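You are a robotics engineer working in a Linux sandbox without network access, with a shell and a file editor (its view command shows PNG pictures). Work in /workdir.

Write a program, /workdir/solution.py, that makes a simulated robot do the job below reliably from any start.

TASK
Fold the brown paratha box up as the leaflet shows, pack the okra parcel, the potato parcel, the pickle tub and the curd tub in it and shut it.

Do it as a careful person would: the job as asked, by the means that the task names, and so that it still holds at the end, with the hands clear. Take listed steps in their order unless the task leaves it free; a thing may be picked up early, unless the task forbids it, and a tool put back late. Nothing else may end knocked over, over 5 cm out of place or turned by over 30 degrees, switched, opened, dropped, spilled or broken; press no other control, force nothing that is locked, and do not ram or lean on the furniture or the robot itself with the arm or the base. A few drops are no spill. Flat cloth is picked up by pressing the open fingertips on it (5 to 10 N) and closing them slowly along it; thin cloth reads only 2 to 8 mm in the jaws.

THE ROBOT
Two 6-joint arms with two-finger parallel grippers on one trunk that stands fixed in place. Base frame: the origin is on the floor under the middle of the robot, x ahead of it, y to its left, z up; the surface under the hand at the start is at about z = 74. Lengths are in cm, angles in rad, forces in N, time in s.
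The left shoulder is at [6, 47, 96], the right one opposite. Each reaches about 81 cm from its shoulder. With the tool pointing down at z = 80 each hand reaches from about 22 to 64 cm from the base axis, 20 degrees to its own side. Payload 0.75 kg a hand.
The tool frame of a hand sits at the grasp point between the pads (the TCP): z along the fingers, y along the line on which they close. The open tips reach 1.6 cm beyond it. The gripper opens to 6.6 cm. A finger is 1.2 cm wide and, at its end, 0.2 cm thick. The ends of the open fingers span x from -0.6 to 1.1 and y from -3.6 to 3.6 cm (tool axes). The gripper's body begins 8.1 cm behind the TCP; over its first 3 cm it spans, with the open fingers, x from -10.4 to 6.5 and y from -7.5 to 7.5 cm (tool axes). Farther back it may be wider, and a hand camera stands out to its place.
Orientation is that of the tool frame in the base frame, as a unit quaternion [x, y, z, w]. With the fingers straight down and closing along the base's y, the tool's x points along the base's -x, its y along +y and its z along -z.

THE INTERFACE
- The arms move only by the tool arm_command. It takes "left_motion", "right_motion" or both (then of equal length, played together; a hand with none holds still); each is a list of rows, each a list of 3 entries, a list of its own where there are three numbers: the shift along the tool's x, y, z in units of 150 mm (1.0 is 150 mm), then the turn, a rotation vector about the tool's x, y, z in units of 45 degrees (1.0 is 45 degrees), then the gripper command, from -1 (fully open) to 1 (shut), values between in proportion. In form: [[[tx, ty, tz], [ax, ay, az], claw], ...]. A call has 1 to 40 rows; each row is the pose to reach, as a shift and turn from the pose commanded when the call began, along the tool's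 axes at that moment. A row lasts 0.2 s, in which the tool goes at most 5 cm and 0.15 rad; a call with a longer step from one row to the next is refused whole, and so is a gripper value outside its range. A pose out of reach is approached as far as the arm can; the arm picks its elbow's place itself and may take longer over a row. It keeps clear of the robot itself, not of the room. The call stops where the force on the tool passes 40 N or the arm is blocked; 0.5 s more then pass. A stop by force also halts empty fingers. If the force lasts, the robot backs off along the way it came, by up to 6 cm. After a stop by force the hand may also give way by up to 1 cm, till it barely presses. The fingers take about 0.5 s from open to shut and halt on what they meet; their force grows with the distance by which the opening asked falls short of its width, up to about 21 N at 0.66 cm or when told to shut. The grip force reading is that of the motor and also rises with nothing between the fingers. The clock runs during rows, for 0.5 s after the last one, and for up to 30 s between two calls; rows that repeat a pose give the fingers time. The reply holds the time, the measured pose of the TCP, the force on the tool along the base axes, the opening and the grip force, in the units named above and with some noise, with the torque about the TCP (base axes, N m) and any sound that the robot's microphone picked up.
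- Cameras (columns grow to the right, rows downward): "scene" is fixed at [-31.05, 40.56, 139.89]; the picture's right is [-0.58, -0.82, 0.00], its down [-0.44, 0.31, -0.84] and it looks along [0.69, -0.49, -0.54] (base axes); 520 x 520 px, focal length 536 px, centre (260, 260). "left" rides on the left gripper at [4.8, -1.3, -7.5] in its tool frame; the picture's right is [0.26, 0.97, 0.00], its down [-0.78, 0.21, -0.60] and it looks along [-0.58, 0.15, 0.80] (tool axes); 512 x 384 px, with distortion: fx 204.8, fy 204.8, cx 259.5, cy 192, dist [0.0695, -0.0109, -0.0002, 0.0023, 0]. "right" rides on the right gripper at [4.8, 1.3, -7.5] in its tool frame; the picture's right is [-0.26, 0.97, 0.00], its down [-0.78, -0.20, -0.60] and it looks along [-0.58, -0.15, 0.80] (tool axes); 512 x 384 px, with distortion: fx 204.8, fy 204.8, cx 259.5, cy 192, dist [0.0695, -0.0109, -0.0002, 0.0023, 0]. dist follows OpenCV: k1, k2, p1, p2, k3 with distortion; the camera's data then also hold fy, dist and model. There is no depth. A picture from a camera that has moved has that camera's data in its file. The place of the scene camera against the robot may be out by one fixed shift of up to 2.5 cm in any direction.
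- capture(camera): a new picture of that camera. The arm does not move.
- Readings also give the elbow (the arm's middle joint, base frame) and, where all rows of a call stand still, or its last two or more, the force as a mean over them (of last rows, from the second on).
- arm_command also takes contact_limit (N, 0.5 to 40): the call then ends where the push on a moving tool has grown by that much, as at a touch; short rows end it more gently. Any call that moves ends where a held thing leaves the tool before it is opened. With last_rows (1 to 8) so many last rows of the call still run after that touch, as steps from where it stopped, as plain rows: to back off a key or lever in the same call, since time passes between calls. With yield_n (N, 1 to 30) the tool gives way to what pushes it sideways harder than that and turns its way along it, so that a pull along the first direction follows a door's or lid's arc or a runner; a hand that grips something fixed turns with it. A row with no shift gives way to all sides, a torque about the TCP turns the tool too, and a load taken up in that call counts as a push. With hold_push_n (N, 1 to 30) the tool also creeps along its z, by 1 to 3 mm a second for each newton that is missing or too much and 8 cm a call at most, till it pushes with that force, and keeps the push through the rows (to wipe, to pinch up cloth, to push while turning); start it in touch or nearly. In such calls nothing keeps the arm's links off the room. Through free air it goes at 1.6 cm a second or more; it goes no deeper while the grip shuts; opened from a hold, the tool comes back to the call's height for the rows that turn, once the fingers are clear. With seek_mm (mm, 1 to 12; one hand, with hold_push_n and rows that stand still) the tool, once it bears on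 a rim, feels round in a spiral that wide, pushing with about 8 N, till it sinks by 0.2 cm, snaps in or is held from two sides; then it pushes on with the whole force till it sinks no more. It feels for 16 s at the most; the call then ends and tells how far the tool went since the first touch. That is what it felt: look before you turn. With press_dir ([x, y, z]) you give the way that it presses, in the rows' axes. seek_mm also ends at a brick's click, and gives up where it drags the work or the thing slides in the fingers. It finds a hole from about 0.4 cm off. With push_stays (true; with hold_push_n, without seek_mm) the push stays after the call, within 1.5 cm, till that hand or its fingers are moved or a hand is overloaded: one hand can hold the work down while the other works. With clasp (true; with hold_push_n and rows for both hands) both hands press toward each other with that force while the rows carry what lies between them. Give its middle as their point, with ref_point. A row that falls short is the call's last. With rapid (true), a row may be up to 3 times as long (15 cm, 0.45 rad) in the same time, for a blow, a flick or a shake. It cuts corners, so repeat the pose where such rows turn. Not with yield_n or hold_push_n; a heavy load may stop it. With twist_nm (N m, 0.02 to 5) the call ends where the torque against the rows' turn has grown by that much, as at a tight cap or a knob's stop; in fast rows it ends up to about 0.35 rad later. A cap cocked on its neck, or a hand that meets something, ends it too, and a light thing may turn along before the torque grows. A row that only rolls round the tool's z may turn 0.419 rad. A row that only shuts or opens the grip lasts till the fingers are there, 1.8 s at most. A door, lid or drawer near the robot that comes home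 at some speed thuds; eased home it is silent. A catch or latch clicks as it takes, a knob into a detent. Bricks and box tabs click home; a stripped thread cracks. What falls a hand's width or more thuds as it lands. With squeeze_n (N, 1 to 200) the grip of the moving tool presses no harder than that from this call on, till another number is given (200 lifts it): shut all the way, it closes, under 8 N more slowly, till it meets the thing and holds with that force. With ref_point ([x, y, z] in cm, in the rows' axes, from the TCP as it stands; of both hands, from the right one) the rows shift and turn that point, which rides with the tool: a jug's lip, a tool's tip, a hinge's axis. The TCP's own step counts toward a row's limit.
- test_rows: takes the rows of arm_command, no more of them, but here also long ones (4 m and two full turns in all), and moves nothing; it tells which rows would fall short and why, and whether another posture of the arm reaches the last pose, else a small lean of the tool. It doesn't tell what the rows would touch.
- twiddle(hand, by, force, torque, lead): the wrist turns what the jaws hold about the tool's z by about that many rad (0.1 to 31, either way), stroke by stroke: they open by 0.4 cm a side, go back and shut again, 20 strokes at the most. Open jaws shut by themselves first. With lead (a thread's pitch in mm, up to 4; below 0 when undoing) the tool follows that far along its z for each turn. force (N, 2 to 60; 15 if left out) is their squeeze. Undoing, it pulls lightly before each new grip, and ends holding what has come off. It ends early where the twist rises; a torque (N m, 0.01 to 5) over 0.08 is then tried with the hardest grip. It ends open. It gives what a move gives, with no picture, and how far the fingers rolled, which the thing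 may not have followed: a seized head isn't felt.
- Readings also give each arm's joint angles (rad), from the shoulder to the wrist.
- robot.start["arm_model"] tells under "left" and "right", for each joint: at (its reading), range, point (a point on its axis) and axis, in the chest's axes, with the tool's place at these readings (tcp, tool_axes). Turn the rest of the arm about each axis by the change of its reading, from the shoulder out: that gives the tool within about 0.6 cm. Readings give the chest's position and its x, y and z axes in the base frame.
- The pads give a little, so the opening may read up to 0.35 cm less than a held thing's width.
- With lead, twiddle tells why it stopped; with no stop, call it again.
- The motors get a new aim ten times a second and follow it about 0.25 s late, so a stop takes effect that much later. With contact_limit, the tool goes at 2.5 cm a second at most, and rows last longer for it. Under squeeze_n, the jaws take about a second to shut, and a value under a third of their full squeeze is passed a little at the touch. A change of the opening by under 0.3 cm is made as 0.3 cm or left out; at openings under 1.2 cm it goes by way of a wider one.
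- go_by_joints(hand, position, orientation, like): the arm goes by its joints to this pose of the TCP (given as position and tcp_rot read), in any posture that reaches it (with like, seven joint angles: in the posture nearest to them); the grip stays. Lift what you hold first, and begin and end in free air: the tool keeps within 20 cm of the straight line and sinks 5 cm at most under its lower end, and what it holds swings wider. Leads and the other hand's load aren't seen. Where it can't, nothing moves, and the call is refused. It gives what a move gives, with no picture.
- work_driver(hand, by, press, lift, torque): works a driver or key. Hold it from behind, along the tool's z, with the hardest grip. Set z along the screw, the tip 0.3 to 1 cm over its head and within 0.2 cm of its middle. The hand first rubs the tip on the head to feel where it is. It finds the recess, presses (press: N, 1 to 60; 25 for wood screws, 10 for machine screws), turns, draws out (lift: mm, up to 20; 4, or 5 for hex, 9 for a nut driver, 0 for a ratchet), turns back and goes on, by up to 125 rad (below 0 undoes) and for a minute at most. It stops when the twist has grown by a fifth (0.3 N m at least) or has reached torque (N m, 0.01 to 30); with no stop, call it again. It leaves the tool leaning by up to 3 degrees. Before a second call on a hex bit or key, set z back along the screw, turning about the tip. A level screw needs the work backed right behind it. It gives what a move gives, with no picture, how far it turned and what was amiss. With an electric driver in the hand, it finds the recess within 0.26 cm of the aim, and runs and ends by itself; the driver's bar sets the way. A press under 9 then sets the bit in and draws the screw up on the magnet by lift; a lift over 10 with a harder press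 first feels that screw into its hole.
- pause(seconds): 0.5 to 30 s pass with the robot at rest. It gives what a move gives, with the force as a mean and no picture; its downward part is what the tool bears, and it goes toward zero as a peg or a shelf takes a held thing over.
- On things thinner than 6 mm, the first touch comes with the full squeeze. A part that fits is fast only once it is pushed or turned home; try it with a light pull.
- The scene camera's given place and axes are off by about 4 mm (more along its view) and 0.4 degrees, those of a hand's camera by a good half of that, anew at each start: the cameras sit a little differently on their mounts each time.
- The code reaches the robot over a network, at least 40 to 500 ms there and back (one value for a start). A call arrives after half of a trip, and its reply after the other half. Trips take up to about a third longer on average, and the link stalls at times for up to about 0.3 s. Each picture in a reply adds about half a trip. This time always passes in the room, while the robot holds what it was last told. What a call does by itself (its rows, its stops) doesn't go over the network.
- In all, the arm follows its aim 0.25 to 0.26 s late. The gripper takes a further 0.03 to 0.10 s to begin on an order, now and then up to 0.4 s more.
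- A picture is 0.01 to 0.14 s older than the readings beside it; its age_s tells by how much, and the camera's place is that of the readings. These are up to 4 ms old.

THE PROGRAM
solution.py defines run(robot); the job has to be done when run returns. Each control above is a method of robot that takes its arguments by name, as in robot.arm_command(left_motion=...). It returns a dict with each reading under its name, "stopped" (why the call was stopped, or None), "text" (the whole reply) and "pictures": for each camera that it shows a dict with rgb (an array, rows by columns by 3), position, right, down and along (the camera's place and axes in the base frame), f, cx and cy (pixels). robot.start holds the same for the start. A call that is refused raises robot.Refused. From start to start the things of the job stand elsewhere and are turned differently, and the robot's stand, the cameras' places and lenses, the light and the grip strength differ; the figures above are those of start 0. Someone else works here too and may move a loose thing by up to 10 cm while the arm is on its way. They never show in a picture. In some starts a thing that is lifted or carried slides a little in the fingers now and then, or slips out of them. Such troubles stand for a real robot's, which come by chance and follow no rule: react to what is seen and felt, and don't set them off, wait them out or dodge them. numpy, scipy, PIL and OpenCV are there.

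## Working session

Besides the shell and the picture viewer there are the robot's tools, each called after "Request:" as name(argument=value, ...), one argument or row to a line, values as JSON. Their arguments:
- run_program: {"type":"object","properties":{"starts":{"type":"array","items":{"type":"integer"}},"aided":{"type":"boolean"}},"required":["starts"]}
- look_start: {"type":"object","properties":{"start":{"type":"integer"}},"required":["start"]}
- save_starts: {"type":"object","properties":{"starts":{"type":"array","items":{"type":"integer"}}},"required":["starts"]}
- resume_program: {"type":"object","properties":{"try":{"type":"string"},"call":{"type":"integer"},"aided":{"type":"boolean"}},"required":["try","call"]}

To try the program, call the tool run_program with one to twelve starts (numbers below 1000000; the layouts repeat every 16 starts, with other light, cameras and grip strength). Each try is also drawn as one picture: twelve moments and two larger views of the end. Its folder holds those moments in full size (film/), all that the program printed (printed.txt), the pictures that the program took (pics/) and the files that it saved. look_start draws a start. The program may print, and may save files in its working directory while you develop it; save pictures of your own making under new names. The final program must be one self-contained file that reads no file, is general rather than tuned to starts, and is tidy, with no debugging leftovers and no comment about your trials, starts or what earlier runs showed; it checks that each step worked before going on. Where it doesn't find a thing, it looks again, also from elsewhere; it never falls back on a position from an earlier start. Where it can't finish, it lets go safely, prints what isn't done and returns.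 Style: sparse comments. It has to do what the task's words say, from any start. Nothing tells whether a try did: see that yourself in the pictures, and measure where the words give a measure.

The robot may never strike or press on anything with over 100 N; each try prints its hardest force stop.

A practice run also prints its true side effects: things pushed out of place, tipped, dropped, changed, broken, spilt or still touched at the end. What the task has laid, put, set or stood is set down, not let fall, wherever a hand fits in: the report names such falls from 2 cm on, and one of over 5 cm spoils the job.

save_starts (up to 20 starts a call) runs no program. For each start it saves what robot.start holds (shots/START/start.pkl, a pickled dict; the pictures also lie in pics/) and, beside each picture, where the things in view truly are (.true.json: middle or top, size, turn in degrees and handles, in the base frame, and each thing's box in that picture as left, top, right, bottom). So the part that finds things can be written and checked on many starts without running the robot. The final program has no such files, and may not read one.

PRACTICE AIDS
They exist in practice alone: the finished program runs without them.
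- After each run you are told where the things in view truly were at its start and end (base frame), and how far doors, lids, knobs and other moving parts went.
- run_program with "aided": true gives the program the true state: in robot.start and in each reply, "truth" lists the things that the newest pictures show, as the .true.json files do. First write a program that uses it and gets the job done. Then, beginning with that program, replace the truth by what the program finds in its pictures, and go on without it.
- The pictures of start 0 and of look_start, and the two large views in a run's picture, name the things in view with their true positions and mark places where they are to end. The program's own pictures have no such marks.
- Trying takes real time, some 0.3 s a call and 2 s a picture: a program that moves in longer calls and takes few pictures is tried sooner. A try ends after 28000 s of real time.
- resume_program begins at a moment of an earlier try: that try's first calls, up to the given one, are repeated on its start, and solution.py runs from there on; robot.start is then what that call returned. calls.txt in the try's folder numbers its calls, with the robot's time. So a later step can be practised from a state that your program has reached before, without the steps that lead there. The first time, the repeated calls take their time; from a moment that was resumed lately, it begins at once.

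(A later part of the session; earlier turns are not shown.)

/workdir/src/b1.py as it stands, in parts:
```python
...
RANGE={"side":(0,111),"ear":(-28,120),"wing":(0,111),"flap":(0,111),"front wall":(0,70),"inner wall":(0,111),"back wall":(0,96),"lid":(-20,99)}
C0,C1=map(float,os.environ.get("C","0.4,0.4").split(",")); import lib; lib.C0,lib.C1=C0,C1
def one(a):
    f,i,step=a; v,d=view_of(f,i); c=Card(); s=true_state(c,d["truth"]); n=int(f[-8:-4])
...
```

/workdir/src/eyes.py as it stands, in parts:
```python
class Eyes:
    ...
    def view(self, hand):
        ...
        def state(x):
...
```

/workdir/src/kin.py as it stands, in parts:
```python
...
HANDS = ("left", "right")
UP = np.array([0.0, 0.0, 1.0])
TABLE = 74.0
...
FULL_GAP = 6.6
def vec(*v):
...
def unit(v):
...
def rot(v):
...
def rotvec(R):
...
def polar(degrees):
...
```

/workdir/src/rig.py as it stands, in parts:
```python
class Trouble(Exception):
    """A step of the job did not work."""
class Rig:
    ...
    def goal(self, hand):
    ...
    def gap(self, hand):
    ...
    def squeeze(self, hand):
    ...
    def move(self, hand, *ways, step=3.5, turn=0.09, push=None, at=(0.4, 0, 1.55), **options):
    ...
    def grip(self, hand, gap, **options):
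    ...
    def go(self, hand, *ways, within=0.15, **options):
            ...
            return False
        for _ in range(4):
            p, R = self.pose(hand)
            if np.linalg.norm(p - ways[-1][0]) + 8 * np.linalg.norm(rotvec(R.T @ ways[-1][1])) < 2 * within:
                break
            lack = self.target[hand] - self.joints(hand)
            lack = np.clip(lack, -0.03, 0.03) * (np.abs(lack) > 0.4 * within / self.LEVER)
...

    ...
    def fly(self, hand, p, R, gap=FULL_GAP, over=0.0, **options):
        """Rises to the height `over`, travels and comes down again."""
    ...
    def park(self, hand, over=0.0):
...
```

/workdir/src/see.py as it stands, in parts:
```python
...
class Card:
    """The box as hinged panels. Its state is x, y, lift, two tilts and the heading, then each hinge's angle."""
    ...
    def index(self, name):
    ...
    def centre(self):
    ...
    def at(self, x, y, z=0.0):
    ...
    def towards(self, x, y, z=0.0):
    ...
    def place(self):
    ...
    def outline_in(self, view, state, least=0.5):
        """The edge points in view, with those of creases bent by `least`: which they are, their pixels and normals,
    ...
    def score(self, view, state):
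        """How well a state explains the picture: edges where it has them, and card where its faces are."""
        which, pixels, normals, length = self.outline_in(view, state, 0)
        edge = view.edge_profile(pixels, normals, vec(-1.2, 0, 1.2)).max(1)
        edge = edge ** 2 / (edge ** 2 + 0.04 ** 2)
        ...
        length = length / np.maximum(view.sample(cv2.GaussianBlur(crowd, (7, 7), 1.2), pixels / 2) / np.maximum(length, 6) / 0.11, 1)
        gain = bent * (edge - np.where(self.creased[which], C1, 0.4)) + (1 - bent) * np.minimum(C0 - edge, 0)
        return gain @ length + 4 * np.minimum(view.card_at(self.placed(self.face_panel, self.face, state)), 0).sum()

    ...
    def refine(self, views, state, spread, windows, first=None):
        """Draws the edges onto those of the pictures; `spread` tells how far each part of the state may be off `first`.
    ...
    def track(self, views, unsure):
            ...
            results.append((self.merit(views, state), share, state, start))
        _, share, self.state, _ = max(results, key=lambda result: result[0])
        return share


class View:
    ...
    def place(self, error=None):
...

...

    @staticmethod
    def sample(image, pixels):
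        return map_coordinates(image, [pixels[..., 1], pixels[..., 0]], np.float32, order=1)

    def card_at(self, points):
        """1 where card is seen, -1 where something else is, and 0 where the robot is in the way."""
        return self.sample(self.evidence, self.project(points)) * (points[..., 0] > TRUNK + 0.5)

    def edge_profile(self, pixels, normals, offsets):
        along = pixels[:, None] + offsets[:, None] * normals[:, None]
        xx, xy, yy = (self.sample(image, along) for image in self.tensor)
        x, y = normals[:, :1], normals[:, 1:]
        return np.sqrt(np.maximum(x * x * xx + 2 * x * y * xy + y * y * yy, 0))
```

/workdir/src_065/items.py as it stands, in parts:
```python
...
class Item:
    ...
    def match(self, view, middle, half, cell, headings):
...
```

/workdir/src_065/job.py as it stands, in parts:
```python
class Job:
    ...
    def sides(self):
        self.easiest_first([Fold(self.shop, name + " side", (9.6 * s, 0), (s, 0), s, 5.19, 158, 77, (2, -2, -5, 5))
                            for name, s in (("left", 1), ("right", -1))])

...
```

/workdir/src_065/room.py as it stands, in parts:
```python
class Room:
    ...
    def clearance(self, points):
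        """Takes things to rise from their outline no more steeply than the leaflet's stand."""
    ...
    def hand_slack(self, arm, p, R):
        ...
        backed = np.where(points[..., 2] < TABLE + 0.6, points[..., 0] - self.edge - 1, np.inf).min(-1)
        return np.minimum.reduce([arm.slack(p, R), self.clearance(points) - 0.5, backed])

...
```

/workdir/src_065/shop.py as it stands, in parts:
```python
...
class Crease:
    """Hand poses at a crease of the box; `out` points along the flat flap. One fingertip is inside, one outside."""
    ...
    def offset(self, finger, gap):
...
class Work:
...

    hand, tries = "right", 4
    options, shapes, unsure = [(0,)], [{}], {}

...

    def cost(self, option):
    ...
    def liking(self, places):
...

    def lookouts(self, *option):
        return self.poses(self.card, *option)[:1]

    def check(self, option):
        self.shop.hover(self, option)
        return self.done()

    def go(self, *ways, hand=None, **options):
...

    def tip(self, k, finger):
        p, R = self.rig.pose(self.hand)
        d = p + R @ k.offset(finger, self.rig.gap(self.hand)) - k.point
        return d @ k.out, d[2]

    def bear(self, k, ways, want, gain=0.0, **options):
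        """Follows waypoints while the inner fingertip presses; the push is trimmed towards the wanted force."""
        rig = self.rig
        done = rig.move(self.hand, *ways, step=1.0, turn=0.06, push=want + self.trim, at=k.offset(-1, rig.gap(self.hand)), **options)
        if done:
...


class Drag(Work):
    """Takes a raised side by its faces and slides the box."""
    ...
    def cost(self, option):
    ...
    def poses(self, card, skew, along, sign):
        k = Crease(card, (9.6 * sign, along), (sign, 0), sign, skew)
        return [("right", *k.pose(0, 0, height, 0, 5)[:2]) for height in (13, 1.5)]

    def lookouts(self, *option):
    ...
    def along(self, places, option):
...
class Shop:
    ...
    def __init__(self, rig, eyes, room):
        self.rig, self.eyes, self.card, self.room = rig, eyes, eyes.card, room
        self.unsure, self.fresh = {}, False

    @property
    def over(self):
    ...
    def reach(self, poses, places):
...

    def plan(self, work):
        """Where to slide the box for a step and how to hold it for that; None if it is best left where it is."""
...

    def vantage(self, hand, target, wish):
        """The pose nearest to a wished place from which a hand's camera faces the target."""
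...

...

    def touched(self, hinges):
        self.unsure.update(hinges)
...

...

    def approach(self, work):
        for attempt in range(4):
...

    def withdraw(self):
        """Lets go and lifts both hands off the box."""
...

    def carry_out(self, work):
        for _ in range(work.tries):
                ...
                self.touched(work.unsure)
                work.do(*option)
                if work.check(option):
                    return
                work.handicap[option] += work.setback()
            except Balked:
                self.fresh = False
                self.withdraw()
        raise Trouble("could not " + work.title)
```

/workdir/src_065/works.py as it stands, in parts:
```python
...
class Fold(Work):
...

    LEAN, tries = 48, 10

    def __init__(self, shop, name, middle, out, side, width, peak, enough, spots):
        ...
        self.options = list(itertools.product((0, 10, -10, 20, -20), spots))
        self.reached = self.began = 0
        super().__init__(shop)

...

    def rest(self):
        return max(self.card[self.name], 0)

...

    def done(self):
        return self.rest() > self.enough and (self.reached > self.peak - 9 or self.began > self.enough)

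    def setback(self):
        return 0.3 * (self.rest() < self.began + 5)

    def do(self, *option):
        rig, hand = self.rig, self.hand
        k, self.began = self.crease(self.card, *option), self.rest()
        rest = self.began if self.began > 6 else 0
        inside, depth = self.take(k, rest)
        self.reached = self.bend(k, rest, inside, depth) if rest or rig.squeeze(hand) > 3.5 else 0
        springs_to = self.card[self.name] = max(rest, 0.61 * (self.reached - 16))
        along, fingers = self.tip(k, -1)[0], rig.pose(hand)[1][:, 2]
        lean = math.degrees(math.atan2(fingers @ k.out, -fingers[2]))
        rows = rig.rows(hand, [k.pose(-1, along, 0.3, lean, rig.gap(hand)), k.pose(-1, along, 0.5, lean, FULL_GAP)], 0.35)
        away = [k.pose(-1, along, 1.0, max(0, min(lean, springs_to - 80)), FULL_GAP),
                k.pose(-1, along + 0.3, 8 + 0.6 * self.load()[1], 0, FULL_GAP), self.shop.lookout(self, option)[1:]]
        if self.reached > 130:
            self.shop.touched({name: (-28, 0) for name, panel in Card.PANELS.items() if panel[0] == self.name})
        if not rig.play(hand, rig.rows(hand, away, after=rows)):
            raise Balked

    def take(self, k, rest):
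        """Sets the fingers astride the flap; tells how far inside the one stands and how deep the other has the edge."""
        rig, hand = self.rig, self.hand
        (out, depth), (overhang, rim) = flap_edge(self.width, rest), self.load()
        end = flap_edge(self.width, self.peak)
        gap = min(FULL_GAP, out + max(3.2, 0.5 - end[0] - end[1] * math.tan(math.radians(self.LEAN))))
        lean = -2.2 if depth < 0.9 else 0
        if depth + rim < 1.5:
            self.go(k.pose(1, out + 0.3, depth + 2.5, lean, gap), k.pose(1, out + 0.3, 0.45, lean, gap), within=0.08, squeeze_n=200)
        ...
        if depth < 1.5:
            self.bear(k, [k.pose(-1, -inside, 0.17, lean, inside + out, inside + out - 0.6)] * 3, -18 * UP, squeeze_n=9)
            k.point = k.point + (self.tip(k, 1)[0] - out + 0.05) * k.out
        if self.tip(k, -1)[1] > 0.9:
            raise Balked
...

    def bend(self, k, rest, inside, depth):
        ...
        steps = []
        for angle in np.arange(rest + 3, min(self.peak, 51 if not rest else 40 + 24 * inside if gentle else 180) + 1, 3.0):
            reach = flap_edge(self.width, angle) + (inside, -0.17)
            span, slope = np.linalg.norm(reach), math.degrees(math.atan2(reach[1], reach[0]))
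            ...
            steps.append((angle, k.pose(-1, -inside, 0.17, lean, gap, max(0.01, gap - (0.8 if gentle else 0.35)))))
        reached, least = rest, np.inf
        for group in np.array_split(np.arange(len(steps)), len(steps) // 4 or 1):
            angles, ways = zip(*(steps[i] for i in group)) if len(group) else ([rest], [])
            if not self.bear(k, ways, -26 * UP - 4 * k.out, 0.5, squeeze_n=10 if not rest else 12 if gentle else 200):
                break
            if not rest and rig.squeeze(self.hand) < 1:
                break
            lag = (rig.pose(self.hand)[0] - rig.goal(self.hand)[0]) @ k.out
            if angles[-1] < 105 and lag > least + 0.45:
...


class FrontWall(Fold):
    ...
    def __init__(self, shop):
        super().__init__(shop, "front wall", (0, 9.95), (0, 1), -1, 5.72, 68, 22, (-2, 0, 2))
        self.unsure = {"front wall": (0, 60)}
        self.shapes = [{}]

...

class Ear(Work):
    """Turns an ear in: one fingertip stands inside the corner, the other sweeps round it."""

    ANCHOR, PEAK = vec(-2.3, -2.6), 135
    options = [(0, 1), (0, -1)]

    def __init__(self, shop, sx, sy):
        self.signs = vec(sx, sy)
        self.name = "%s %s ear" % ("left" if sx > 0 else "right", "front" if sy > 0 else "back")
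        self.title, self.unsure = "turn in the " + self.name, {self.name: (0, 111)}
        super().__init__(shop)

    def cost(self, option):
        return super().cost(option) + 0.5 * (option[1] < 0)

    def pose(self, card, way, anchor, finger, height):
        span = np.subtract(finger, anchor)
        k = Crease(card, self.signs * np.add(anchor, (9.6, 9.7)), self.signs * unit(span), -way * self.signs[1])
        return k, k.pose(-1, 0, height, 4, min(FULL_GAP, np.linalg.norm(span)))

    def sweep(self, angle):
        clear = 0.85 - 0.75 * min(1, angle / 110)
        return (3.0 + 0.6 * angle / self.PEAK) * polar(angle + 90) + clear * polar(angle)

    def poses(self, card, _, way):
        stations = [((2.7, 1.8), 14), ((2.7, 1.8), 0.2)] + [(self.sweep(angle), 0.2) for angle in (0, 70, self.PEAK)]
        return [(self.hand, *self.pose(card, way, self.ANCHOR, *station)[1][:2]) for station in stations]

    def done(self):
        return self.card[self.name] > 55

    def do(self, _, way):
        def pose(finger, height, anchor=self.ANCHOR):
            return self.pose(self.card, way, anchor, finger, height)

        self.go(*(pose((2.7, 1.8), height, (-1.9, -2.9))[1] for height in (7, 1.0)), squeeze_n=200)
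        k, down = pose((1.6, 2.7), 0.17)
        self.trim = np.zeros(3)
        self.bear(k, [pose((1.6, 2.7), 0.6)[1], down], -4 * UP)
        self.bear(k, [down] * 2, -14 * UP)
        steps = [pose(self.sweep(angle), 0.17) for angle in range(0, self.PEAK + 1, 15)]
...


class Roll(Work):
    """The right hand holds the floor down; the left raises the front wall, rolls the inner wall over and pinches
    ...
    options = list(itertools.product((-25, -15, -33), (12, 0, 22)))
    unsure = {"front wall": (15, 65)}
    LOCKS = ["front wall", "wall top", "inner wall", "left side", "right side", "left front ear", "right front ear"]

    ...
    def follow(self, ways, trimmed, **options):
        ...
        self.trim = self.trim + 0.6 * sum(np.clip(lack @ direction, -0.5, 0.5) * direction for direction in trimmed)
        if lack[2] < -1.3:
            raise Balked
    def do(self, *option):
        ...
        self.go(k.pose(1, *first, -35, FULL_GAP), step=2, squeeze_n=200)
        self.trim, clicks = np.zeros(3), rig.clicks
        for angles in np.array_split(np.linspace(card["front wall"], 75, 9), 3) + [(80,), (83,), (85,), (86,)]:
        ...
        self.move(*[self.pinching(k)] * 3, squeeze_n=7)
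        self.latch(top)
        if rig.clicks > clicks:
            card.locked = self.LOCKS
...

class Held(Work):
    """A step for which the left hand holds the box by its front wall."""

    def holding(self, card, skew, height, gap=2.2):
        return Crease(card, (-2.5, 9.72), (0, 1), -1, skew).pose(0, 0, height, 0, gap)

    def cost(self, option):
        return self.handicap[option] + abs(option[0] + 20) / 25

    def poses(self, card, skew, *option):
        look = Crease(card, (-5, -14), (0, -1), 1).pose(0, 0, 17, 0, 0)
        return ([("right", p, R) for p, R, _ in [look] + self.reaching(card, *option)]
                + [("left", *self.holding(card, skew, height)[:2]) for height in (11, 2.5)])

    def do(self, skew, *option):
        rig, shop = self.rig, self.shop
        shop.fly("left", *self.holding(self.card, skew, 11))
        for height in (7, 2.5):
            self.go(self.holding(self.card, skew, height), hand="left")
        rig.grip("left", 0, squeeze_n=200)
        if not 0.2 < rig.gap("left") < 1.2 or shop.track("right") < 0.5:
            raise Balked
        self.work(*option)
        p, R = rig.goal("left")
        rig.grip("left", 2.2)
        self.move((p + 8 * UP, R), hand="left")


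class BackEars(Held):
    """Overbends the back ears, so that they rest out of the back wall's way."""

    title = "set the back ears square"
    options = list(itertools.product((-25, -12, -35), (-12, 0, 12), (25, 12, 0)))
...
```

```bash
cd /workdir/src; python3 - <<'EOF'
import re
def sub(f, a, b, n=1):
    s=open(f).read(); assert s.count(a)>=1, (f,a); assert n==0 or s.count(a)==n, (f,a,s.count(a)); open(f,"w").write(s.replace(a,b))
sub("see.py","self.outline_in(view, state, 0)\n","self.outline_in(view, state, 0.17)\n")
sub("see.py","gain = bent * (edge - np.where(self.creased[which], C1, 0.4)) + (1 - bent) * np.minimum(C0 - edge, 0)","gain = bent * (edge - np.where(self.creased[which], 0.34, 0.4))")
sub("see.py","""        _, share, self.state, _ = max(results, key=lambda result: result[0])
        return share
""","""        state = max(results, key=lambda result: result[0])[2]
        self.state, _, share = self.refine(views[-1:], state, spread * (np.arange(len(spread)) < 6) / 10, (3, 2))
        return share
""")
sub("b1.py",'''C0,C1=map(float,os.environ.get("C","0.4,0.4").split(",")); import lib; lib.C0,lib.C1=C0,C1\n''',"")

sub("rig.py","""        for _ in range(4):
            p, R = self.pose(hand)
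            if np.linalg.norm(p - ways[-1][0]) + 8 * np.linalg.norm(rotvec(R.T @ ways[-1][1])) < 2 * within:
                break
""","""        sag = self.sag[hand]
        for attempt in range(5):
            p, R = self.pose(hand)
            off = np.linalg.norm(p - ways[-1][0]) + 8 * np.linalg.norm(rotvec(R.T @ ways[-1][1]))
            if attempt == 4 and off > 0.9:
                self.sag[hand] = sag
            if attempt == 4 or off < 2 * within:
                break
""")
sub("room.py","""        return np.minimum.reduce([arm.slack(p, R), self.clearance(points) - 0.5, backed])""",
"""        inboard = 77 - np.abs(p[..., 1] - arm.hand * R[..., 1, 2])
        return np.minimum.reduce([arm.slack(p, R), self.clearance(points) - 0.5, backed, inboard])""")

# shop
sub("shop.py",'''    hand, tries = "right", 4
''','''    hand, side, tries = "right", 1, 4
''')
sub("shop.py",'''    def lookouts(self, *option):
        return self.poses(self.card, *option)[:1]

    def check(self, option):
        self.shop.hover(self, option)
''','''    def check(self, option):
        self.shop.look_from(*self.shop.aside(self, option))
        self.shop.hover(self, option)
''')
sub("shop.py",'''    def lookouts(self, *option):
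        (hand, p, R), _ = self.poses(self.card, *option)
        return [(hand, p + self.card.towards(-aside * option[2], 0, 3), R) for aside in (8, 4, 0)]

''','')
sub("shop.py","for height in (13, 1.5)]","for height in (14, 1.5)]")
sub("shop.py","self.unsure, self.fresh = {}, False\n\n    @property","self.unsure, self.views = {}, []\n\n    @property")
s=open("shop.py").read()
a=s.index("    def plan(self, work):"); b=s.index("    def vantage(")
s=s[:a]+'''    @staticmethod
    def comfort(room):
        return 3 * np.minimum(room - 0.5, 0) + 0.4 * np.minimum(room, 4)

    def plan(self, work):
        """Where to slide the box for a step and how to hold it for that; None if it is best left where it is."""
        here, drag = self.card.place[None], Drag(self)
        (_, (slack,), (merit,)), room = self.rate(work, here), self.room_for(work.shapes, here)[0]
        merit += work.liking(here)
        if slack > 0 and room > 0.8 and merit > -1.2:
            return None
        start = np.array([self.slack(drag, option, here)[0] - 10 * np.isinf(drag.cost(option)) for option in drag.options])
        if start.max() < -1:
            return None
        drag.options = [option for option, slack in zip(drag.options, start) if slack >= min(start.max(), 0.3)]
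        rooms = self.room_for([{}] + work.shapes, self.PLACES)
        places, rooms = self.PLACES[rooms > -1], rooms[rooms > -1]
        _, _, merits = self.rate(work, places)
        holds, _, holding = self.rate(drag, places)
        merits += work.liking(places) + self.comfort(rooms) + np.minimum(holding, 0)
        merits -= np.linalg.norm((places - here) * (1, 1, 20), axis=1) / 40
        least = min(self.room_for([{}], here)[0], 0) - 0.3
        for k in np.argsort(-merits)[:1500]:
            if merits[k] < merit + self.comfort(room) + 0.4:
                break
            way, hold = np.linspace(here[0], places[k], 9), drag.options[holds[k]]
            if self.room_for([{}], way[1:]).min() > least:
                if self.reach(drag.along(way, hold), np.zeros((1, 3))) > min(start.max(), 0) - 0.3:
                    return places[k], hold
        return None

'''+s[b:]
a=s.index("    def touched(self, hinges):"); b=s.index("    def approach(")
s=s[:a]+'''    def touched(self, hinges=()):
        self.unsure.update(hinges)
        self.views = []

    def track(self, hand):
        """Updates the box from a new picture and the last ones since it was touched; tells how well it fits."""
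        card, was = self.card, self.card.state.copy()
        unsure = {name: span for name, span in self.unsure.items() if name not in card.locked}
        self.views = self.views[-2:] + [self.eyes.view(hand)]
        share = card.track(self.views, unsure)
        if share < 0.7 and len(self.views) > 1:
            card.state, self.views = was, self.views[-1:]
            share = card.track(self.views, unsure)
        self.seen_from = self.rig.goal(hand)
        return share

    def watch(self, hand):
        """Updates the box from a hand's camera; looks from elsewhere if it is not plainly where it was thought to be."""
        card, was = self.card, self.card.state.copy()
        share = self.track(hand)
        if share < 0.7 or np.abs((card.state - was)[[0, 1, 5]] * (1, 1, 8)).max() > 3:
            sign = 1 if hand == "left" else -1
            for aside in ((-6, 10 * sign), (4, 14 * sign), (-8, 0), None):
                if aside is None:
                    raise Trouble("the box was lost from sight")
                if share < 0.55:
                    card.state = was.copy()
                wish = vec(*(card.centre[:2] + aside), max(self.over + 4, TABLE + 24))
                self.fly(hand, *self.vantage(hand, card.at(0, -3), wish))
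                share = self.track(hand)
                if share >= 0.55:
                    break
        if len(self.views) > 1:
            self.unsure = {}

    @staticmethod
    def near(one, other):
        return np.linalg.norm(one[0] - other[0]) < 4 and np.linalg.norm(rotvec(one[1].T @ other[1])) < 0.35

    def look_from(self, hand, p, R):
        """Looks at the box from about this pose, unless the hand has just done so; tells if it had."""
        self.rig.park(HANDS[hand == "left"], self.over)
        if not self.near((p, R), self.rig.goal(hand)):
            self.fly(hand, p, R)
        if self.views and self.near(self.seen_from, self.rig.goal(hand)):
            return True
        self.watch(hand)
        return False

    def aside(self, work, option):
        """The pose from which a step is watched, swung to one side, where the angles of the flaps show better."""
        hand, p, R = work.poses(self.card, *option)[0]
        for angle in (36, -36, 26, -26, 16):
            turn = rot(R[:, 0] * math.radians(angle * work.side))
            pose = vec(*p[:2], TABLE) + turn[:, 2] / turn[2, 2] * (max(p[2], self.over + 1) - TABLE), turn @ R
            if self.room.hand_slack(self.rig.arms[hand], *pose) > 0.2:
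                return (hand, *pose)
        return hand, p, R

    def hover(self, work, option):
        """Has the hand wait over its work, and look at the box from there."""
        for _ in range(3):
            if self.look_from(*work.poses(self.card, *option)[0]):
                break

'''+s[b:]
a=s.index("    def withdraw(self):"); b=s.index("    def carry_out(")
s=s[:a]+'''    def withdraw(self, wider=FULL_GAP):
        """Lets go and lifts both hands off the box."""
        self.touched()
        for hand in HANDS:
            p, R = self.rig.pose(hand)
            if p[2] < self.over - 1:
                p = p + 0.8 * UP
                self.rig.move(hand, (p, R), (p, R), *[(p, R, min(self.rig.gap(hand) + wider, FULL_GAP))] * 3)
                back = p - 4 * R[:, 2]
                self.rig.move(hand, (back, R), (vec(*back[:2], max(self.over, back[2])), R), step=2)

'''+s[b:]
s=s.replace("""            except Balked:
                self.fresh = False
                self.withdraw()""","""            except Balked:
                self.withdraw()""")
s=s.replace("self.unsure, self.views = {}, []\n\n    @property","self.unsure, self.views, self.seen_from = {}, [], None\n\n    @property")
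open("shop.py","w").write(s)
EOF
grep -n "fresh\|lookout" *.py
```

```text
works.py:34:    def lookouts(self, *option):
works.py:64:                k.pose(-1, along + 0.3, 8 + 0.6 * self.load()[1], 0, FULL_GAP), self.shop.lookout(self, option)[1:]]
```

```bash
cd /workdir/runs; python3 - <<'EOF'
import glob,re,numpy as np
for d in sorted(glob.glob("06[2-5]_start*")):
    try: L=open(d+"/log.txt").read().split("\n")
    except: continue
    last=None; ck=0; out=[]
    for l in L:
        if l.startswith("CK"): ck=int(l.split()[1])
        m=re.match(r"(\d+) t\S+ (\w) (\d+) at \[(.*?)\].*\| \[(.*?)\] (\S+)",l)
        if m:
            c=np.array([float(x) for x in m[5].split(",")]); z=float(m[4].split()[2])
            if last is not None and np.linalg.norm(c-last)>2 and z>86 and zl>86: out.append("box %s ck%d %.1f"%(m[1],ck,np.linalg.norm(c-last)))
            last=c; zl=z
            for n in re.findall(r"MOVED (\w+ \w+)",l):
                if ck<9 or z>90: out.append("%s %s ck%d"%(n,m[1],ck))
    print(d,out[:8])
EOF
```

```text
062_start1 []
063_start0 []
063_start13 []
063_start2 []
063_start3 []
063_start4 []
063_start5 []
063_start7 []
063_start8 []
064_start1 []
065_start0 []
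065_start10 []
065_start11 ['box 576 ck6 26.6', 'box 578 ck6 14.6', 'box 580 ck6 21.8']
065_start13 ['okra parcel 70 ck1', 'potato parcel 70 ck1', 'curd tub 82 ck1', 'curd tub 134 ck1', 'potato parcel 138 ck1', 'okra parcel 140 ck1', 'potato parcel 140 ck1', 'order tray 252 ck2']
065_start2 ['okra parcel 324 ck5', 'potato parcel 324 ck5', 'pickle tub 324 ck5', 'curd tub 324 ck5', 'okra parcel 325 ck5', 'potato parcel 325 ck5', 'pickle tub 325 ck5', 'curd tub 325 ck5']
065_start3 ['okra parcel 644 ck6', 'potato parcel 644 ck6', 'pickle tub 644 ck6', 'curd tub 644 ck6', 'okra parcel 645 ck6', 'potato parcel 645 ck6', 'pickle tub 645 ck6', 'curd tub 645 ck6']
065_start4 ['okra parcel 562 ck6', 'pickle tub 562 ck6', 'okra parcel 579 ck6', 'potato parcel 579 ck6', 'pickle tub 579 ck6', 'curd tub 579 ck6', 'okra parcel 596 ck6', 'potato parcel 596 ck6']
065_start5 []
065_start6 ['box 631 ck6 25.0', 'box 633 ck6 11.1', 'box 635 ck6 14.2']
065_start7 ['curd tub 378 ck5', 'box 749 ck6 18.3', 'box 751 ck6 7.6', 'box 753 ck6 15.1', 'box 755 ck7 29.8', 'box 757 ck7 47.4', 'box 759 ck7 9.2', 'box 761 ck7 17.2']
065_start8 ['curd tub 82 ck1', 'pickle tub 83 ck1', 'okra parcel 114 ck1', 'potato parcel 114 ck1', 'pickle tub 114 ck1', 'curd tub 114 ck1', 'order tray 224 ck2', 'box 875 ck8 2.0']
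065_start9 []
```

```bash
cd /workdir/src; grep -h "MOVED" ../runs/065_start13/log.txt | head -4 | cut -c1-420; echo; grep -h "MOVED" ../runs/065_start8/log.txt | head -5 | cut -c1-420; echo; grep -h MOVED ../runs/065_start4/log.txt | head -2 | cut -c1-520; tail -n 12 ../runs/065_start8/printed.txt 2>/dev/null | cut -c1-300; ls ../runs/065_start8 | grep -v "^p0\|^ck" 
```

```text
70 t128.2 r 17 at [ 54.94 -10.28  89.7 ] err [-0.12  0.05 -0.8 ] [-0.3  0.4 -0.2] F [ 2.5  1.3 -2.7] gap 6.46 0.1 | [37.9, -15.5, 74.1] 6  ls=23 MOVED okra parcel [35.8, 13.5, 75.7] y-9 t0 MOVED potato parcel [42.5, 12.5, 75.7] y-7 t0
82 t144.8 r 4 at [ 47.27 -11.89  76.66] err [-0.   -0.24 -0.21] [ 0.7 -0.  -0.2] F [ 9.6  5.1 15.9] gap 5.31 7.0 | [36.8, -15.4, 74.1] 4  ls=57 MOVED curd tub [44.5, 24.6, 75.8] y-8 t0
134 t239.5 r 24 at [ 36.47 -16.68  92.68] err [-0.19 -0.21  0.13] [-0.3  0.3  0.4] F [ 3.9  4.1 -2.2] gap 6.54 0.1 | [34.9, -14.6, 74.1] -1  lbe=-7 lfe=-7 ls=83 MOVED curd tub [44.5, 24.8, 75.8] y-8 t0
138 t245.7 r 2 at [ 45.14 -13.93  76.93] err [ 0.29  0.1  -0.12] [ 0.2 -0.2 -0.4] F [5.1 3.3 0.7] gap 0.08 32.9 | [35.0, -14.7, 74.1] -1  lbe=-7 lfe=-7 ls=90 MOVED potato parcel [42.5, 12.7, 75.7] y-7 t0

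82 t141.5 r 4 at [ 48.8  -18.74  76.76] err [ 0.38 -0.37 -0.33] [-0.4 -0.6  0.3] F [ 7.2 -0.4 25. ] gap 4.63 10.3 | [41.3, -11.0, 74.1] -19  ls=71 MOVED curd tub [44.4, 14.4, 76.0] y147 t0
83 t146.4 r 21 at [ 56.97 -21.4   92.15] err [-0.06 -0.33  0.6 ] [ 0.3 -0.2 -0.1] F [-7.6 -3.4 -0.3] gap 6.51 0.1 | [41.1, -10.9, 74.1] -19  ls=35 MOVED pickle tub [50.4, 10.4, 76.0] y146 t0
114 t191.8 r 4 at [ 49.3  -19.9   76.71] err [ 0.14  0.02 -0.34] [ 0.2  0.3 -0.3] F [7.6 3.7 0.5] gap 0.07 33.8 | [40.4, -16.4, 74.1] -21  lbe=-14 lfe=-14 ls=90 MOVED okra parcel [56.9, 20.7, 75.6] y145 t0 MOVED potato parcel [51.2, 24.5, 75.6] y147 t0 MOVED pickle tub [50.1, 10.4, 75.8] y146 t0 MOVED curd tub [44.1, 14.5, 75.8] y146 t0
224 t350.6 r 6 at [34.72 -4.61 89.6 ] err [-0.74  0.19 -0.17] [-0.7  0.3 -0.2] F [-3.2 -4.5  0.6] gap 6.5 0.0 | [41.1, -16.7, 74.1] -20  lfe=-14 ls=84 rbe=-35 rfe=-34 rs=90 MOVED order tray [51.3, 18.6, 74.6] y146 t0
913 t1379.7 l 24 at [53.63 16.29 81.4 ] err [23.63 16.59  0.75] [ -0.7  -0.8 120.2] F [ 0.1 -0.2  0.3] gap 2.15 0.1 stopped in row 6 (left hand): the held thing left the tool; the commanded pose is now the measured one | [36.3, -34.7, 74.1] 9  bw=-1 lbe=74 llw=94 ls=86 l=25 lf=57 rbe=90 rlw=1 rs=89 MOVED okra parcel [56.7, 20.7, 75.6] y145 t0

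562 t1126.0 r 25 at [ 35.91 -35.04  92.95] err [ 0.43 -0.9   0.4 ] [-1.3 -1.7 -0.4] F [ 3.   0.9 -1.4] gap 6.52 0.0 | [54.9, -14.0, 74.1] -42  lbe=73 llw=1 ls=89 lf=1 rbe=69 rs=89 wt=87 MOVED okra parcel [63.9, 14.7, 75.6] y148 t0 MOVED pickle tub [57.7, 4.1, 75.8] y149 t0
579 t1161.7 r 26 at [ 36.08 -35.5   92.61] err [-0.33 -1.1   0.07] [-1.2 -0.4 -0.6] F [ 1.4  0.3 -1.7] gap 6.52 0.0 | [56.1, -14.4, 74.1] -43  lbe=73 ls=89 lf=1 rbe=69 rs=89 wt=87 MOVED okra parcel [64.1, 15.0, 75.6] y148 t0 MOVED potato parcel [58.2, 18.5, 75.6] y150 t0 MOVED pickle tub [57.9, 4.3, 75.8] y149 t0 MOVED curd tub [51.8, 8.0, 75.8] y149 t0
calls.txt
film
film.png
log.txt
p1002.pkl
p1016.pkl
p1019.pkl
p1034.pkl
p1037.pkl
p1053.pkl
p1056.pkl
p1071.pkl
p1073.pkl
p1080.pkl
p1085.pkl
p1087.pkl
p1089.pkl
p1091.pkl
p1101.pkl
p1103.pkl
p1105.pkl
p1107.pkl
p1109.pkl
p1111.pkl
p1113.pkl
pics
printed.txt
solution.py
```

```bash
cd /workdir/src; python3 - <<'EOF'
def sub(f, a, b, n=1):
    s=open(f).read(); assert s.count(a)>=1, (f,a); assert n==0 or s.count(a)==n, (f,a,s.count(a)); open(f,"w").write(s.replace(a,b))
def between(f,a,b,new):
    s=open(f).read(); i=s.index(a); j=s.index(b,i) if b else len(s); open(f,"w").write(s[:i]+new+s[j:])
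sub("shop.py","""            if self.look_from(*work.poses(self.card, *option)[0]):
                break
""","""            if self.look_from(*work.poses(self.card, *option)[0]):
                return
        self.fly(*work.poses(self.card, *option)[0])
""")
sub("shop.py","""                work.do(*option)
""","""                work.do(*option)
                self.touched()
""")
sub("shop.py","""        done = rig.move(self.hand, *ways, step=1.0, turn=0.06, push=want + self.trim, at=k.offset(-1, rig.gap(self.hand)), **options)""",
"""        done = rig.move(self.hand, *ways, step=step, turn=turn, push=want + self.trim, at=k.offset(-1, rig.gap(self.hand)), **options)""")
sub("shop.py","def bear(self, k, ways, want, gain=0.0, **options):","def bear(self, k, ways, want, gain=0.0, step=1.0, turn=0.06, **options):")

f="works.py"
sub(f,"LEAN, tries = 48, 10","LEAN, FIRST, tries = 48, (0.14, 9, 0.0), 14")
sub(f,"        self.reached = self.began = 0\n","        self.reached = self.began = self.strokes = 0\n")
between(f,"    def lookouts(self, *option):","    def rest(self):","")
between(f,"    def done(self):\n        return self.rest() > self.enough and","    def take(self",'''    def done(self):
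        overbent = self.reached > self.peak - 9 or self.began > self.enough
        return overbent and self.rest() > self.enough - 7 * (self.strokes > 1)

    def setback(self):
        return 0.3 * (self.rest() < self.began + 5)

    def do(self, *option):
        rig, hand = self.rig, self.hand
        k, self.began = self.crease(self.card, *option), self.rest()
        rest = self.began if self.began > 6 else 0
        inside, depth = self.take(k, rest)
        self.reached = self.bend(k, rest, inside, depth) if rest or rig.squeeze(hand) > 3.5 else 0
        self.strokes += self.reached > self.peak - 9
        self.card[self.name] = max(rest, 0.61 * (self.reached - 16))
        if self.reached > 130:
            self.shop.touched({name: (-52, 0) for name, panel in Card.PANELS.items() if panel[0] == self.name and "ear" in name})
        self.release(k, self.shop.aside(self, option)[1:])

    def release(self, k, away):
        """Lifts the inner fingertip off the card before it opens, so that the box stays where it is."""
        rig, hand = self.rig, self.hand
        along, fingers, gap = self.tip(k, -1)[0], rig.pose(hand)[1][:, 2], rig.gap(hand)
        lean, height = math.degrees(math.atan2(fingers @ k.out, -fingers[2])), 0.9 if gap < 1.6 else 0.45
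        ways = [k.pose(-1, along, height, lean, gap, rig.opening[hand])] * 2
        ways += [k.pose(-1, along, height, lean, wider) for wider in np.arange(FULL_GAP, min(gap + 0.6, 6.5), -0.8)[::-1]]
        ways += [k.pose(-1, along, 1.0, max(0, min(lean, self.rest() - 80)), FULL_GAP),
                 k.pose(-1, along + 0.3, 8 + 0.6 * self.load()[1], 0, FULL_GAP), away]
        self.move(*ways)

''')
sub(f,"""            self.bear(k, [k.pose(-1, -inside, 0.17, lean, inside + out, inside + out - 0.6)] * 3, -18 * UP, squeeze_n=9)
            k.point = k.point + (self.tip(k, 1)[0] - out + 0.05) * k.out
""","""            self.bear(k, [k.pose(-1, -inside, 0.17, lean, inside + out, inside + out - 0.6)] * 3, -18 * UP, squeeze_n=self.FIRST[1])
            k.point = k.point + (self.tip(k, 1)[0] - out + 0.05) * k.out
            if lean < 2 and not rest and self.FIRST[2]:
                self.bear(k, [k.pose(-1, -inside, 0.17, lean - self.FIRST[2], inside + out, inside + out - 0.6)] * 2, -18 * UP)
""")
sub(f,"""        for angle in np.arange(rest + 3, min(self.peak, 51 if not rest else 40 + 24 * inside if gentle else 180) + 1, 3.0):
""","""        for angle in np.arange(rest + 3, min(self.peak, 40 + 24 * inside if gentle else 180) + 1, 3.0) if rest else (3, 9, 16, 25, 34, 43, 51):
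""")
sub(f,"""        reached, least = rest, np.inf
""","""        if not rest:
            self.bear(k, [way for _, way in steps], -26 * UP - 4 * k.out, step=2, turn=self.FIRST[0], squeeze_n=self.FIRST[1] + 1, carrying=True)
            return 51 if rig.squeeze(self.hand) > 1 else 20
        reached, least = rest, np.inf
""")
sub(f,"""squeeze_n=10 if not rest else 12 if gentle else 200):
                break
            if not rest and rig.squeeze(self.hand) < 1:
                break
""","""squeeze_n=12 if gentle else 200):
                break
""")
sub(f,"""        self.unsure = {"front wall": (0, 60)}
""","""        self.unsure = {"front wall": (0, 60), "left side": (62, 100), "right side": (62, 100)}
""")
between(f,"class Ear(Work):","class Roll(Work):",'''class Ear(Work):
    """Turns an ear in: one fingertip stands inside the corner, the other sweeps round it."""

    ANCHOR, PEAK, BEHIND = vec(-2.3, -2.6), 135, [(3.7, 0.1), (2.9, 1.5), (1.6, 2.7)]
    options = [(0, 1), (0, -1)]

    def __init__(self, shop, sx, sy):
        self.signs, side = vec(sx, sy), "left" if sx > 0 else "right"
        self.name = "%s %s ear" % (side, "front" if sy > 0 else "back")
        self.title, self.unsure = "turn in the " + self.name, {self.name: (-20, 111), side + " side": (62, 100)}
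        super().__init__(shop)

    def cost(self, option):
        return super().cost(option) + 0.5 * (option[1] < 0)

    def pose(self, card, way, finger, height):
        span = np.subtract(finger, self.ANCHOR)
        k = Crease(card, self.signs * (self.ANCHOR + (9.6, 9.7)), self.signs * unit(span), -way * self.signs[1])
        return k, k.pose(-1, 0, height, 4, min(FULL_GAP, np.linalg.norm(span)))

    def sweep(self, angle):
        clear = 0.85 - 0.75 * min(1, angle / 110)
        return max(3.0, self.ANCHOR @ polar(angle + 90)) * polar(angle + 90) + clear * polar(angle)

    def poses(self, card, _, way):
        stations = [(self.BEHIND[0], 14), (self.BEHIND[0], 0.2)] + [(self.sweep(angle), 0.2) for angle in (0, 70, self.PEAK)]
        return [(self.hand, *self.pose(card, way, *station)[1][:2]) for station in stations]

    def done(self):
        return self.card[self.name] > 55

    def check(self, option):
        self.shop.hover(self, option)
        return self.done() or super().check(option)

    def do(self, _, way):
        def pose(finger, height):
            return self.pose(self.card, way, finger, height)

        self.go(*(pose(self.BEHIND[0], height)[1] for height in (7, 1.0)), squeeze_n=200)
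        k, down = pose(self.BEHIND[0], 0.17)
        self.trim = np.zeros(3)
        for force in (4, 14):
            self.bear(k, [down] * 2, -force * UP)
        if self.tip(k, -1)[1] > 0.9:
            raise Balked
        steps = [pose(finger, 0.17) for finger in self.BEHIND[1:] + [self.sweep(angle) for angle in range(0, self.PEAK + 1, 15)]]
        for i in range(0, len(steps), 2):
            self.bear(steps[i][0], [step[1] for step in steps[i:i + 2]], -18 * UP, 0.5)
        self.card[self.name] = 72
        opened = [(self.sweep(self.PEAK), 0.8)] * 2 + [(self.ANCHOR + gap * polar(120), 0.8) for gap in (1.2, 2.2)]
        self.move(*(pose(*station)[1] for station in opened + [((-2.6, 3.6), 1), ((-2.6, 3.6), 8)]), step=1.5)


''')
sub(f,'''    unsure = {"front wall": (15, 65)}
''','''    unsure = {"front wall": (15, 65), "left side": (62, 100), "right side": (62, 100)}
''')
sub(f,"if lack[2] < -1.3:","if lack[2] < -2.0:")
sub(f,"self.trim, clicks = np.zeros(3), rig.clicks","self.trim, rig.clicks = np.zeros(3), 0")
between(f,"        self.latch(top)\n","class Held(Work):",'''        if self.latch(k, top):
            card.locked = self.LOCKS
            for name in self.LOCKS:
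                card[name] = 90
        rig.grip("left", 3 if card.locked else FULL_GAP)
        self.move(k.pose(0, -0.2, 11, -10, rig.opening["left"]))

    def latch(self, k, top):
        """Presses on the top of the wall, whose place the pinching hand gives; tells if both tabs clicked."""
        rig = self.rig
        p, R = rig.goal("right")
        self.move((p + 9 * UP, R), hand="right")
        middle = top.point + (self.tip(k, 0)[0] + 0.23) * k.out
        for aside in (0, -0.5, 0.5):
            top.point = middle + aside * k.out
            self.go(top.pose(0, 0, 9, -30, 0), top.pose(0, 0, 6.5, -30, 0), hand="right", within=0.08)
            for force in (3, 12, 20, 27, 33, 38, 44, 50, 50):
                rig.move("right", *[top.pose(0, 0, 5.5, -30, 0)] * 2, push=-force * UP)
                if rig.clicks > 1 or self.tip(top, 0, "right")[1] < 4.9:
                    break
            self.move(top.pose(0, 0, 9, -30, 0), hand="right")
            if rig.clicks > 1:
                return True
        return False


''')
between(f,"class Held(Work):","class BackEars(Held):",'''class Held(Work):
    """A step for which the left hand stands astride the front wall and presses on the floor of the box."""

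    @staticmethod
    def holding(card, skew, height):
        k = Crease(card, (-2.5, 9.72), (0, 1), -1, skew)
        return k, k.pose(-1, -1.1, height, 5, 2.6)

    def cost(self, option):
        return self.handicap[option] + abs(option[0] + 20) / 25

    def poses(self, card, skew, *option):
        look = Crease(card, (-5, -14), (0, -1), 1).pose(0, 0, 17, 0, 0)
        return ([("right", p, R) for p, R, _ in [look] + self.reaching(card, *option)]
                + [("left", *self.holding(card, skew, height)[1][:2]) for height in (11, 0.2)])

    def do(self, skew, *option):
        rig, shop = self.rig, self.shop
        k, down = self.holding(self.card, skew, 0.17)
        above, entry, low = (self.holding(self.card, skew, height)[1] for height in (11, 6.5, 1))
        shop.fly("left", *above)
        self.go(entry, hand="left")
        self.go(low, hand="left", step=2)
        for force in (5, 20):
            self.move(down, down, hand="left", push=-force * UP, at=k.offset(-1, 2.6))
        if self.tip(k, -1, "left")[1] > 0.9 or shop.track("right") < 0.5:
            raise Balked
        self.work(*option)
        self.move(low, above, hand="left")


''')
sub("shop.py","""    def tip(self, k, finger):
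        p, R = self.rig.pose(self.hand)
        d = p + R @ k.offset(finger, self.rig.gap(self.hand)) - k.point
""","""    def tip(self, k, finger, hand=None):
        p, R = self.rig.pose(hand or self.hand)
        d = p + R @ k.offset(finger, self.rig.gap(hand or self.hand)) - k.point
""")
sub("job.py","5.19, 158, 77,","5.19, 171, 87,")
EOF
sed -n 1,125p works.py
```

```text
def flap_edge(width, angle):
    """The outer lower edge of a raised flap: how far out from its crease and how high."""
    a = math.radians(angle)
    return vec(width * math.cos(a) + 0.1 * math.sin(a), width * math.sin(a) - 0.1 * math.cos(a) + 0.1)


class Fold(Work):
    """Overbends a flap in strokes: one fingertip holds the card down, the other finger moves the flap."""

    LEAN, FIRST, tries = 48, (0.14, 9, 0.0), 14

    def __init__(self, shop, name, middle, out, side, width, peak, enough, spots):
        self.name, self.middle, self.out, self.side = name, middle, out, side
        self.width, self.peak, self.enough, self.spots = width, peak, enough, spots
        self.title, self.unsure, self.shapes = "fold the " + name, {name: (0, 111)}, [{name: 20}, {name: 90}]
        self.options = list(itertools.product((0, 10, -10, 20, -20), spots))
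        self.reached = self.began = self.strokes = 0
        super().__init__(shop)

    def cost(self, option):
        return super().cost(option) + 0.15 * self.spots.index(option[1])

    def crease(self, card, skew, spot):
        return Crease(card, np.add(self.middle, spot * np.abs(self.out[::-1])), self.out, self.side, skew)

    def poses(self, card, *option):
        k = self.crease(card, *option)
        poses = [k.pose(0, 1, 14, 0, FULL_GAP), k.pose(1, flap_edge(self.width, self.rest())[0] + 0.3, 0.2, 0, FULL_GAP)]
        poses += [k.pose(-1, -inside, 0.2, lean, gap) for inside, lean, gap in ((1, 14, 6), (3, 24, 6), (1, 36, 5), (3, 48, 5), (4, 48, 1))]
        return [(self.hand, p, R) for p, R, _ in poses]

    def rest(self):
        return max(self.card[self.name], 0)

    def load(self):
        """How far what the flap carries stands out beyond its edge, and how high."""
        return 0.0, 0.0

    def done(self):
        overbent = self.reached > self.peak - 9 or self.began > self.enough
        return overbent and self.rest() > self.enough - 7 * (self.strokes > 1)

    def setback(self):
        return 0.3 * (self.rest() < self.began + 5)

    def do(self, *option):
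        rig, hand = self.rig, self.hand
        k, self.began = self.crease(self.card, *option), self.rest()
        rest = self.began if self.began > 6 else 0
        inside, depth = self.take(k, rest)
        self.reached = self.bend(k, rest, inside, depth) if rest or rig.squeeze(hand) > 3.5 else 0
        self.strokes += self.reached > self.peak - 9
        self.card[self.name] = max(rest, 0.61 * (self.reached - 16))
        if self.reached > 130:
            self.shop.touched({name: (-52, 0) for name, panel in Card.PANELS.items() if panel[0] == self.name and "ear" in name})
        self.release(k, self.shop.aside(self, option)[1:])

    def release(self, k, away):
        """Lifts the inner fingertip off the card before it opens, so that the box stays where it is."""
        rig, hand = self.rig, self.hand
        along, fingers, gap = self.tip(k, -1)[0], rig.pose(hand)[1][:, 2], rig.gap(hand)
        lean, height = math.degrees(math.atan2(fingers @ k.out, -fingers[2])), 0.9 if gap < 1.6 else 0.45
        ways = [k.pose(-1, along, height, lean, gap, rig.opening[hand])] * 2
        ways += [k.pose(-1, along, height, lean, wider) for wider in np.arange(FULL_GAP, min(gap + 0.6, 6.5), -0.8)[::-1]]
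        ways += [k.pose(-1, along, 1.0, max(0, min(lean, self.rest() - 80)), FULL_GAP),
                 k.pose(-1, along + 0.3, 8 + 0.6 * self.load()[1], 0, FULL_GAP), away]
        self.move(*ways)

    def take(self, k, rest):
        """Sets the fingers astride the flap; tells how far inside the one stands and how deep the other has the edge."""
        rig, hand = self.rig, self.hand
        (out, depth), (overhang, rim) = flap_edge(self.width, rest), self.load()
        end = flap_edge(self.width, self.peak)
        gap = min(FULL_GAP, out + max(3.2, 0.5 - end[0] - end[1] * math.tan(math.radians(self.LEAN))))
        lean = -2.2 if depth < 0.9 else 0
        if depth + rim < 1.5:
            self.go(k.pose(1, out + 0.3, depth + 2.5, lean, gap), k.pose(1, out + 0.3, 0.45, lean, gap), within=0.08, squeeze_n=200)
            inside = gap - out - 0.3
        else:
            far = max(out, 0.1) + overhang
            self.go(k.pose(1, far + 0.9, depth + rim + 2.5, lean, gap), k.pose(1, far + 0.9, 0.8, lean, gap), squeeze_n=200)
            self.go(k.pose(1, far - 0.2, 0.6, lean, gap), step=0.45)
            k.point = k.point + (self.tip(k, 1)[0] - far - 0.05) * k.out
            inside = rig.gap(hand) - far
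        self.trim = np.zeros(3)
        for force in (4, 12):
            self.bear(k, [k.pose(-1, -inside, 0.17, lean, rig.gap(hand), gap)] * 2, -force * UP)
        if lean < 0:
            lowest = self.tip(k, 1)[1]
            while lean < 1.5 and self.tip(k, 1)[1] < lowest + 0.012:
                lowest, lean = min(lowest, self.tip(k, 1)[1]), lean + 0.25
                self.bear(k, [k.pose(-1, -inside, 0.17, lean, rig.gap(hand), gap)], -16 * UP)
        if depth < 1.5:
            self.bear(k, [k.pose(-1, -inside, 0.17, lean, inside + out, inside + out - 0.6)] * 3, -18 * UP, squeeze_n=self.FIRST[1])
            k.point = k.point + (self.tip(k, 1)[0] - out + 0.05) * k.out
            if lean < 2 and not rest and self.FIRST[2]:
                self.bear(k, [k.pose(-1, -inside, 0.17, lean - self.FIRST[2], inside + out, inside + out - 0.6)] * 2, -18 * UP)
        if self.tip(k, -1)[1] > 0.9:
            raise Balked
        return -self.tip(k, -1)[0], depth - self.tip(k, 1)[1]

    def bend(self, k, rest, inside, depth):
        """Leans the hand inwards and closes it as the flap goes over, till it slips or jams; tells the angle reached."""
        rig, gentle = self.rig, inside < 2.15
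        steps = []
        for angle in np.arange(rest + 3, min(self.peak, 40 + 24 * inside if gentle else 180) + 1, 3.0) if rest else (3, 9, 16, 25, 34, 43, 51):
            reach = flap_edge(self.width, angle) + (inside, -0.17)
            span, slope = np.linalg.norm(reach), math.degrees(math.atan2(reach[1], reach[0]))
            lean = max(slope - math.degrees(math.asin(min(1, depth / span))), angle - 80, 0)
            if lean > self.LEAN and angle - self.LEAN < 42:
                break
            lean = min(lean, self.LEAN)
            gap = span * math.cos(math.radians(slope - lean))
            if angle > 90 + lean:
                gap = (inside * math.sin(math.radians(angle)) + 0.17) / math.sin(math.radians(angle - lean))
            steps.append((angle, k.pose(-1, -inside, 0.17, lean, gap, max(0.01, gap - (0.8 if gentle else 0.35)))))
        if not rest:
            self.bear(k, [way for _, way in steps], -26 * UP - 4 * k.out, step=2, turn=self.FIRST[0], squeeze_n=self.FIRST[1] + 1, carrying=True)
            return 51 if rig.squeeze(self.hand) > 1 else 20
        reached, least = rest, np.inf
        for group in np.array_split(np.arange(len(steps)), len(steps) // 4 or 1):
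            angles, ways = zip(*(steps[i] for i in group)) if len(group) else ([rest], [])
            if not self.bear(k, ways, -26 * UP - 4 * k.out, 0.5, squeeze_n=12 if gentle else 200):
```

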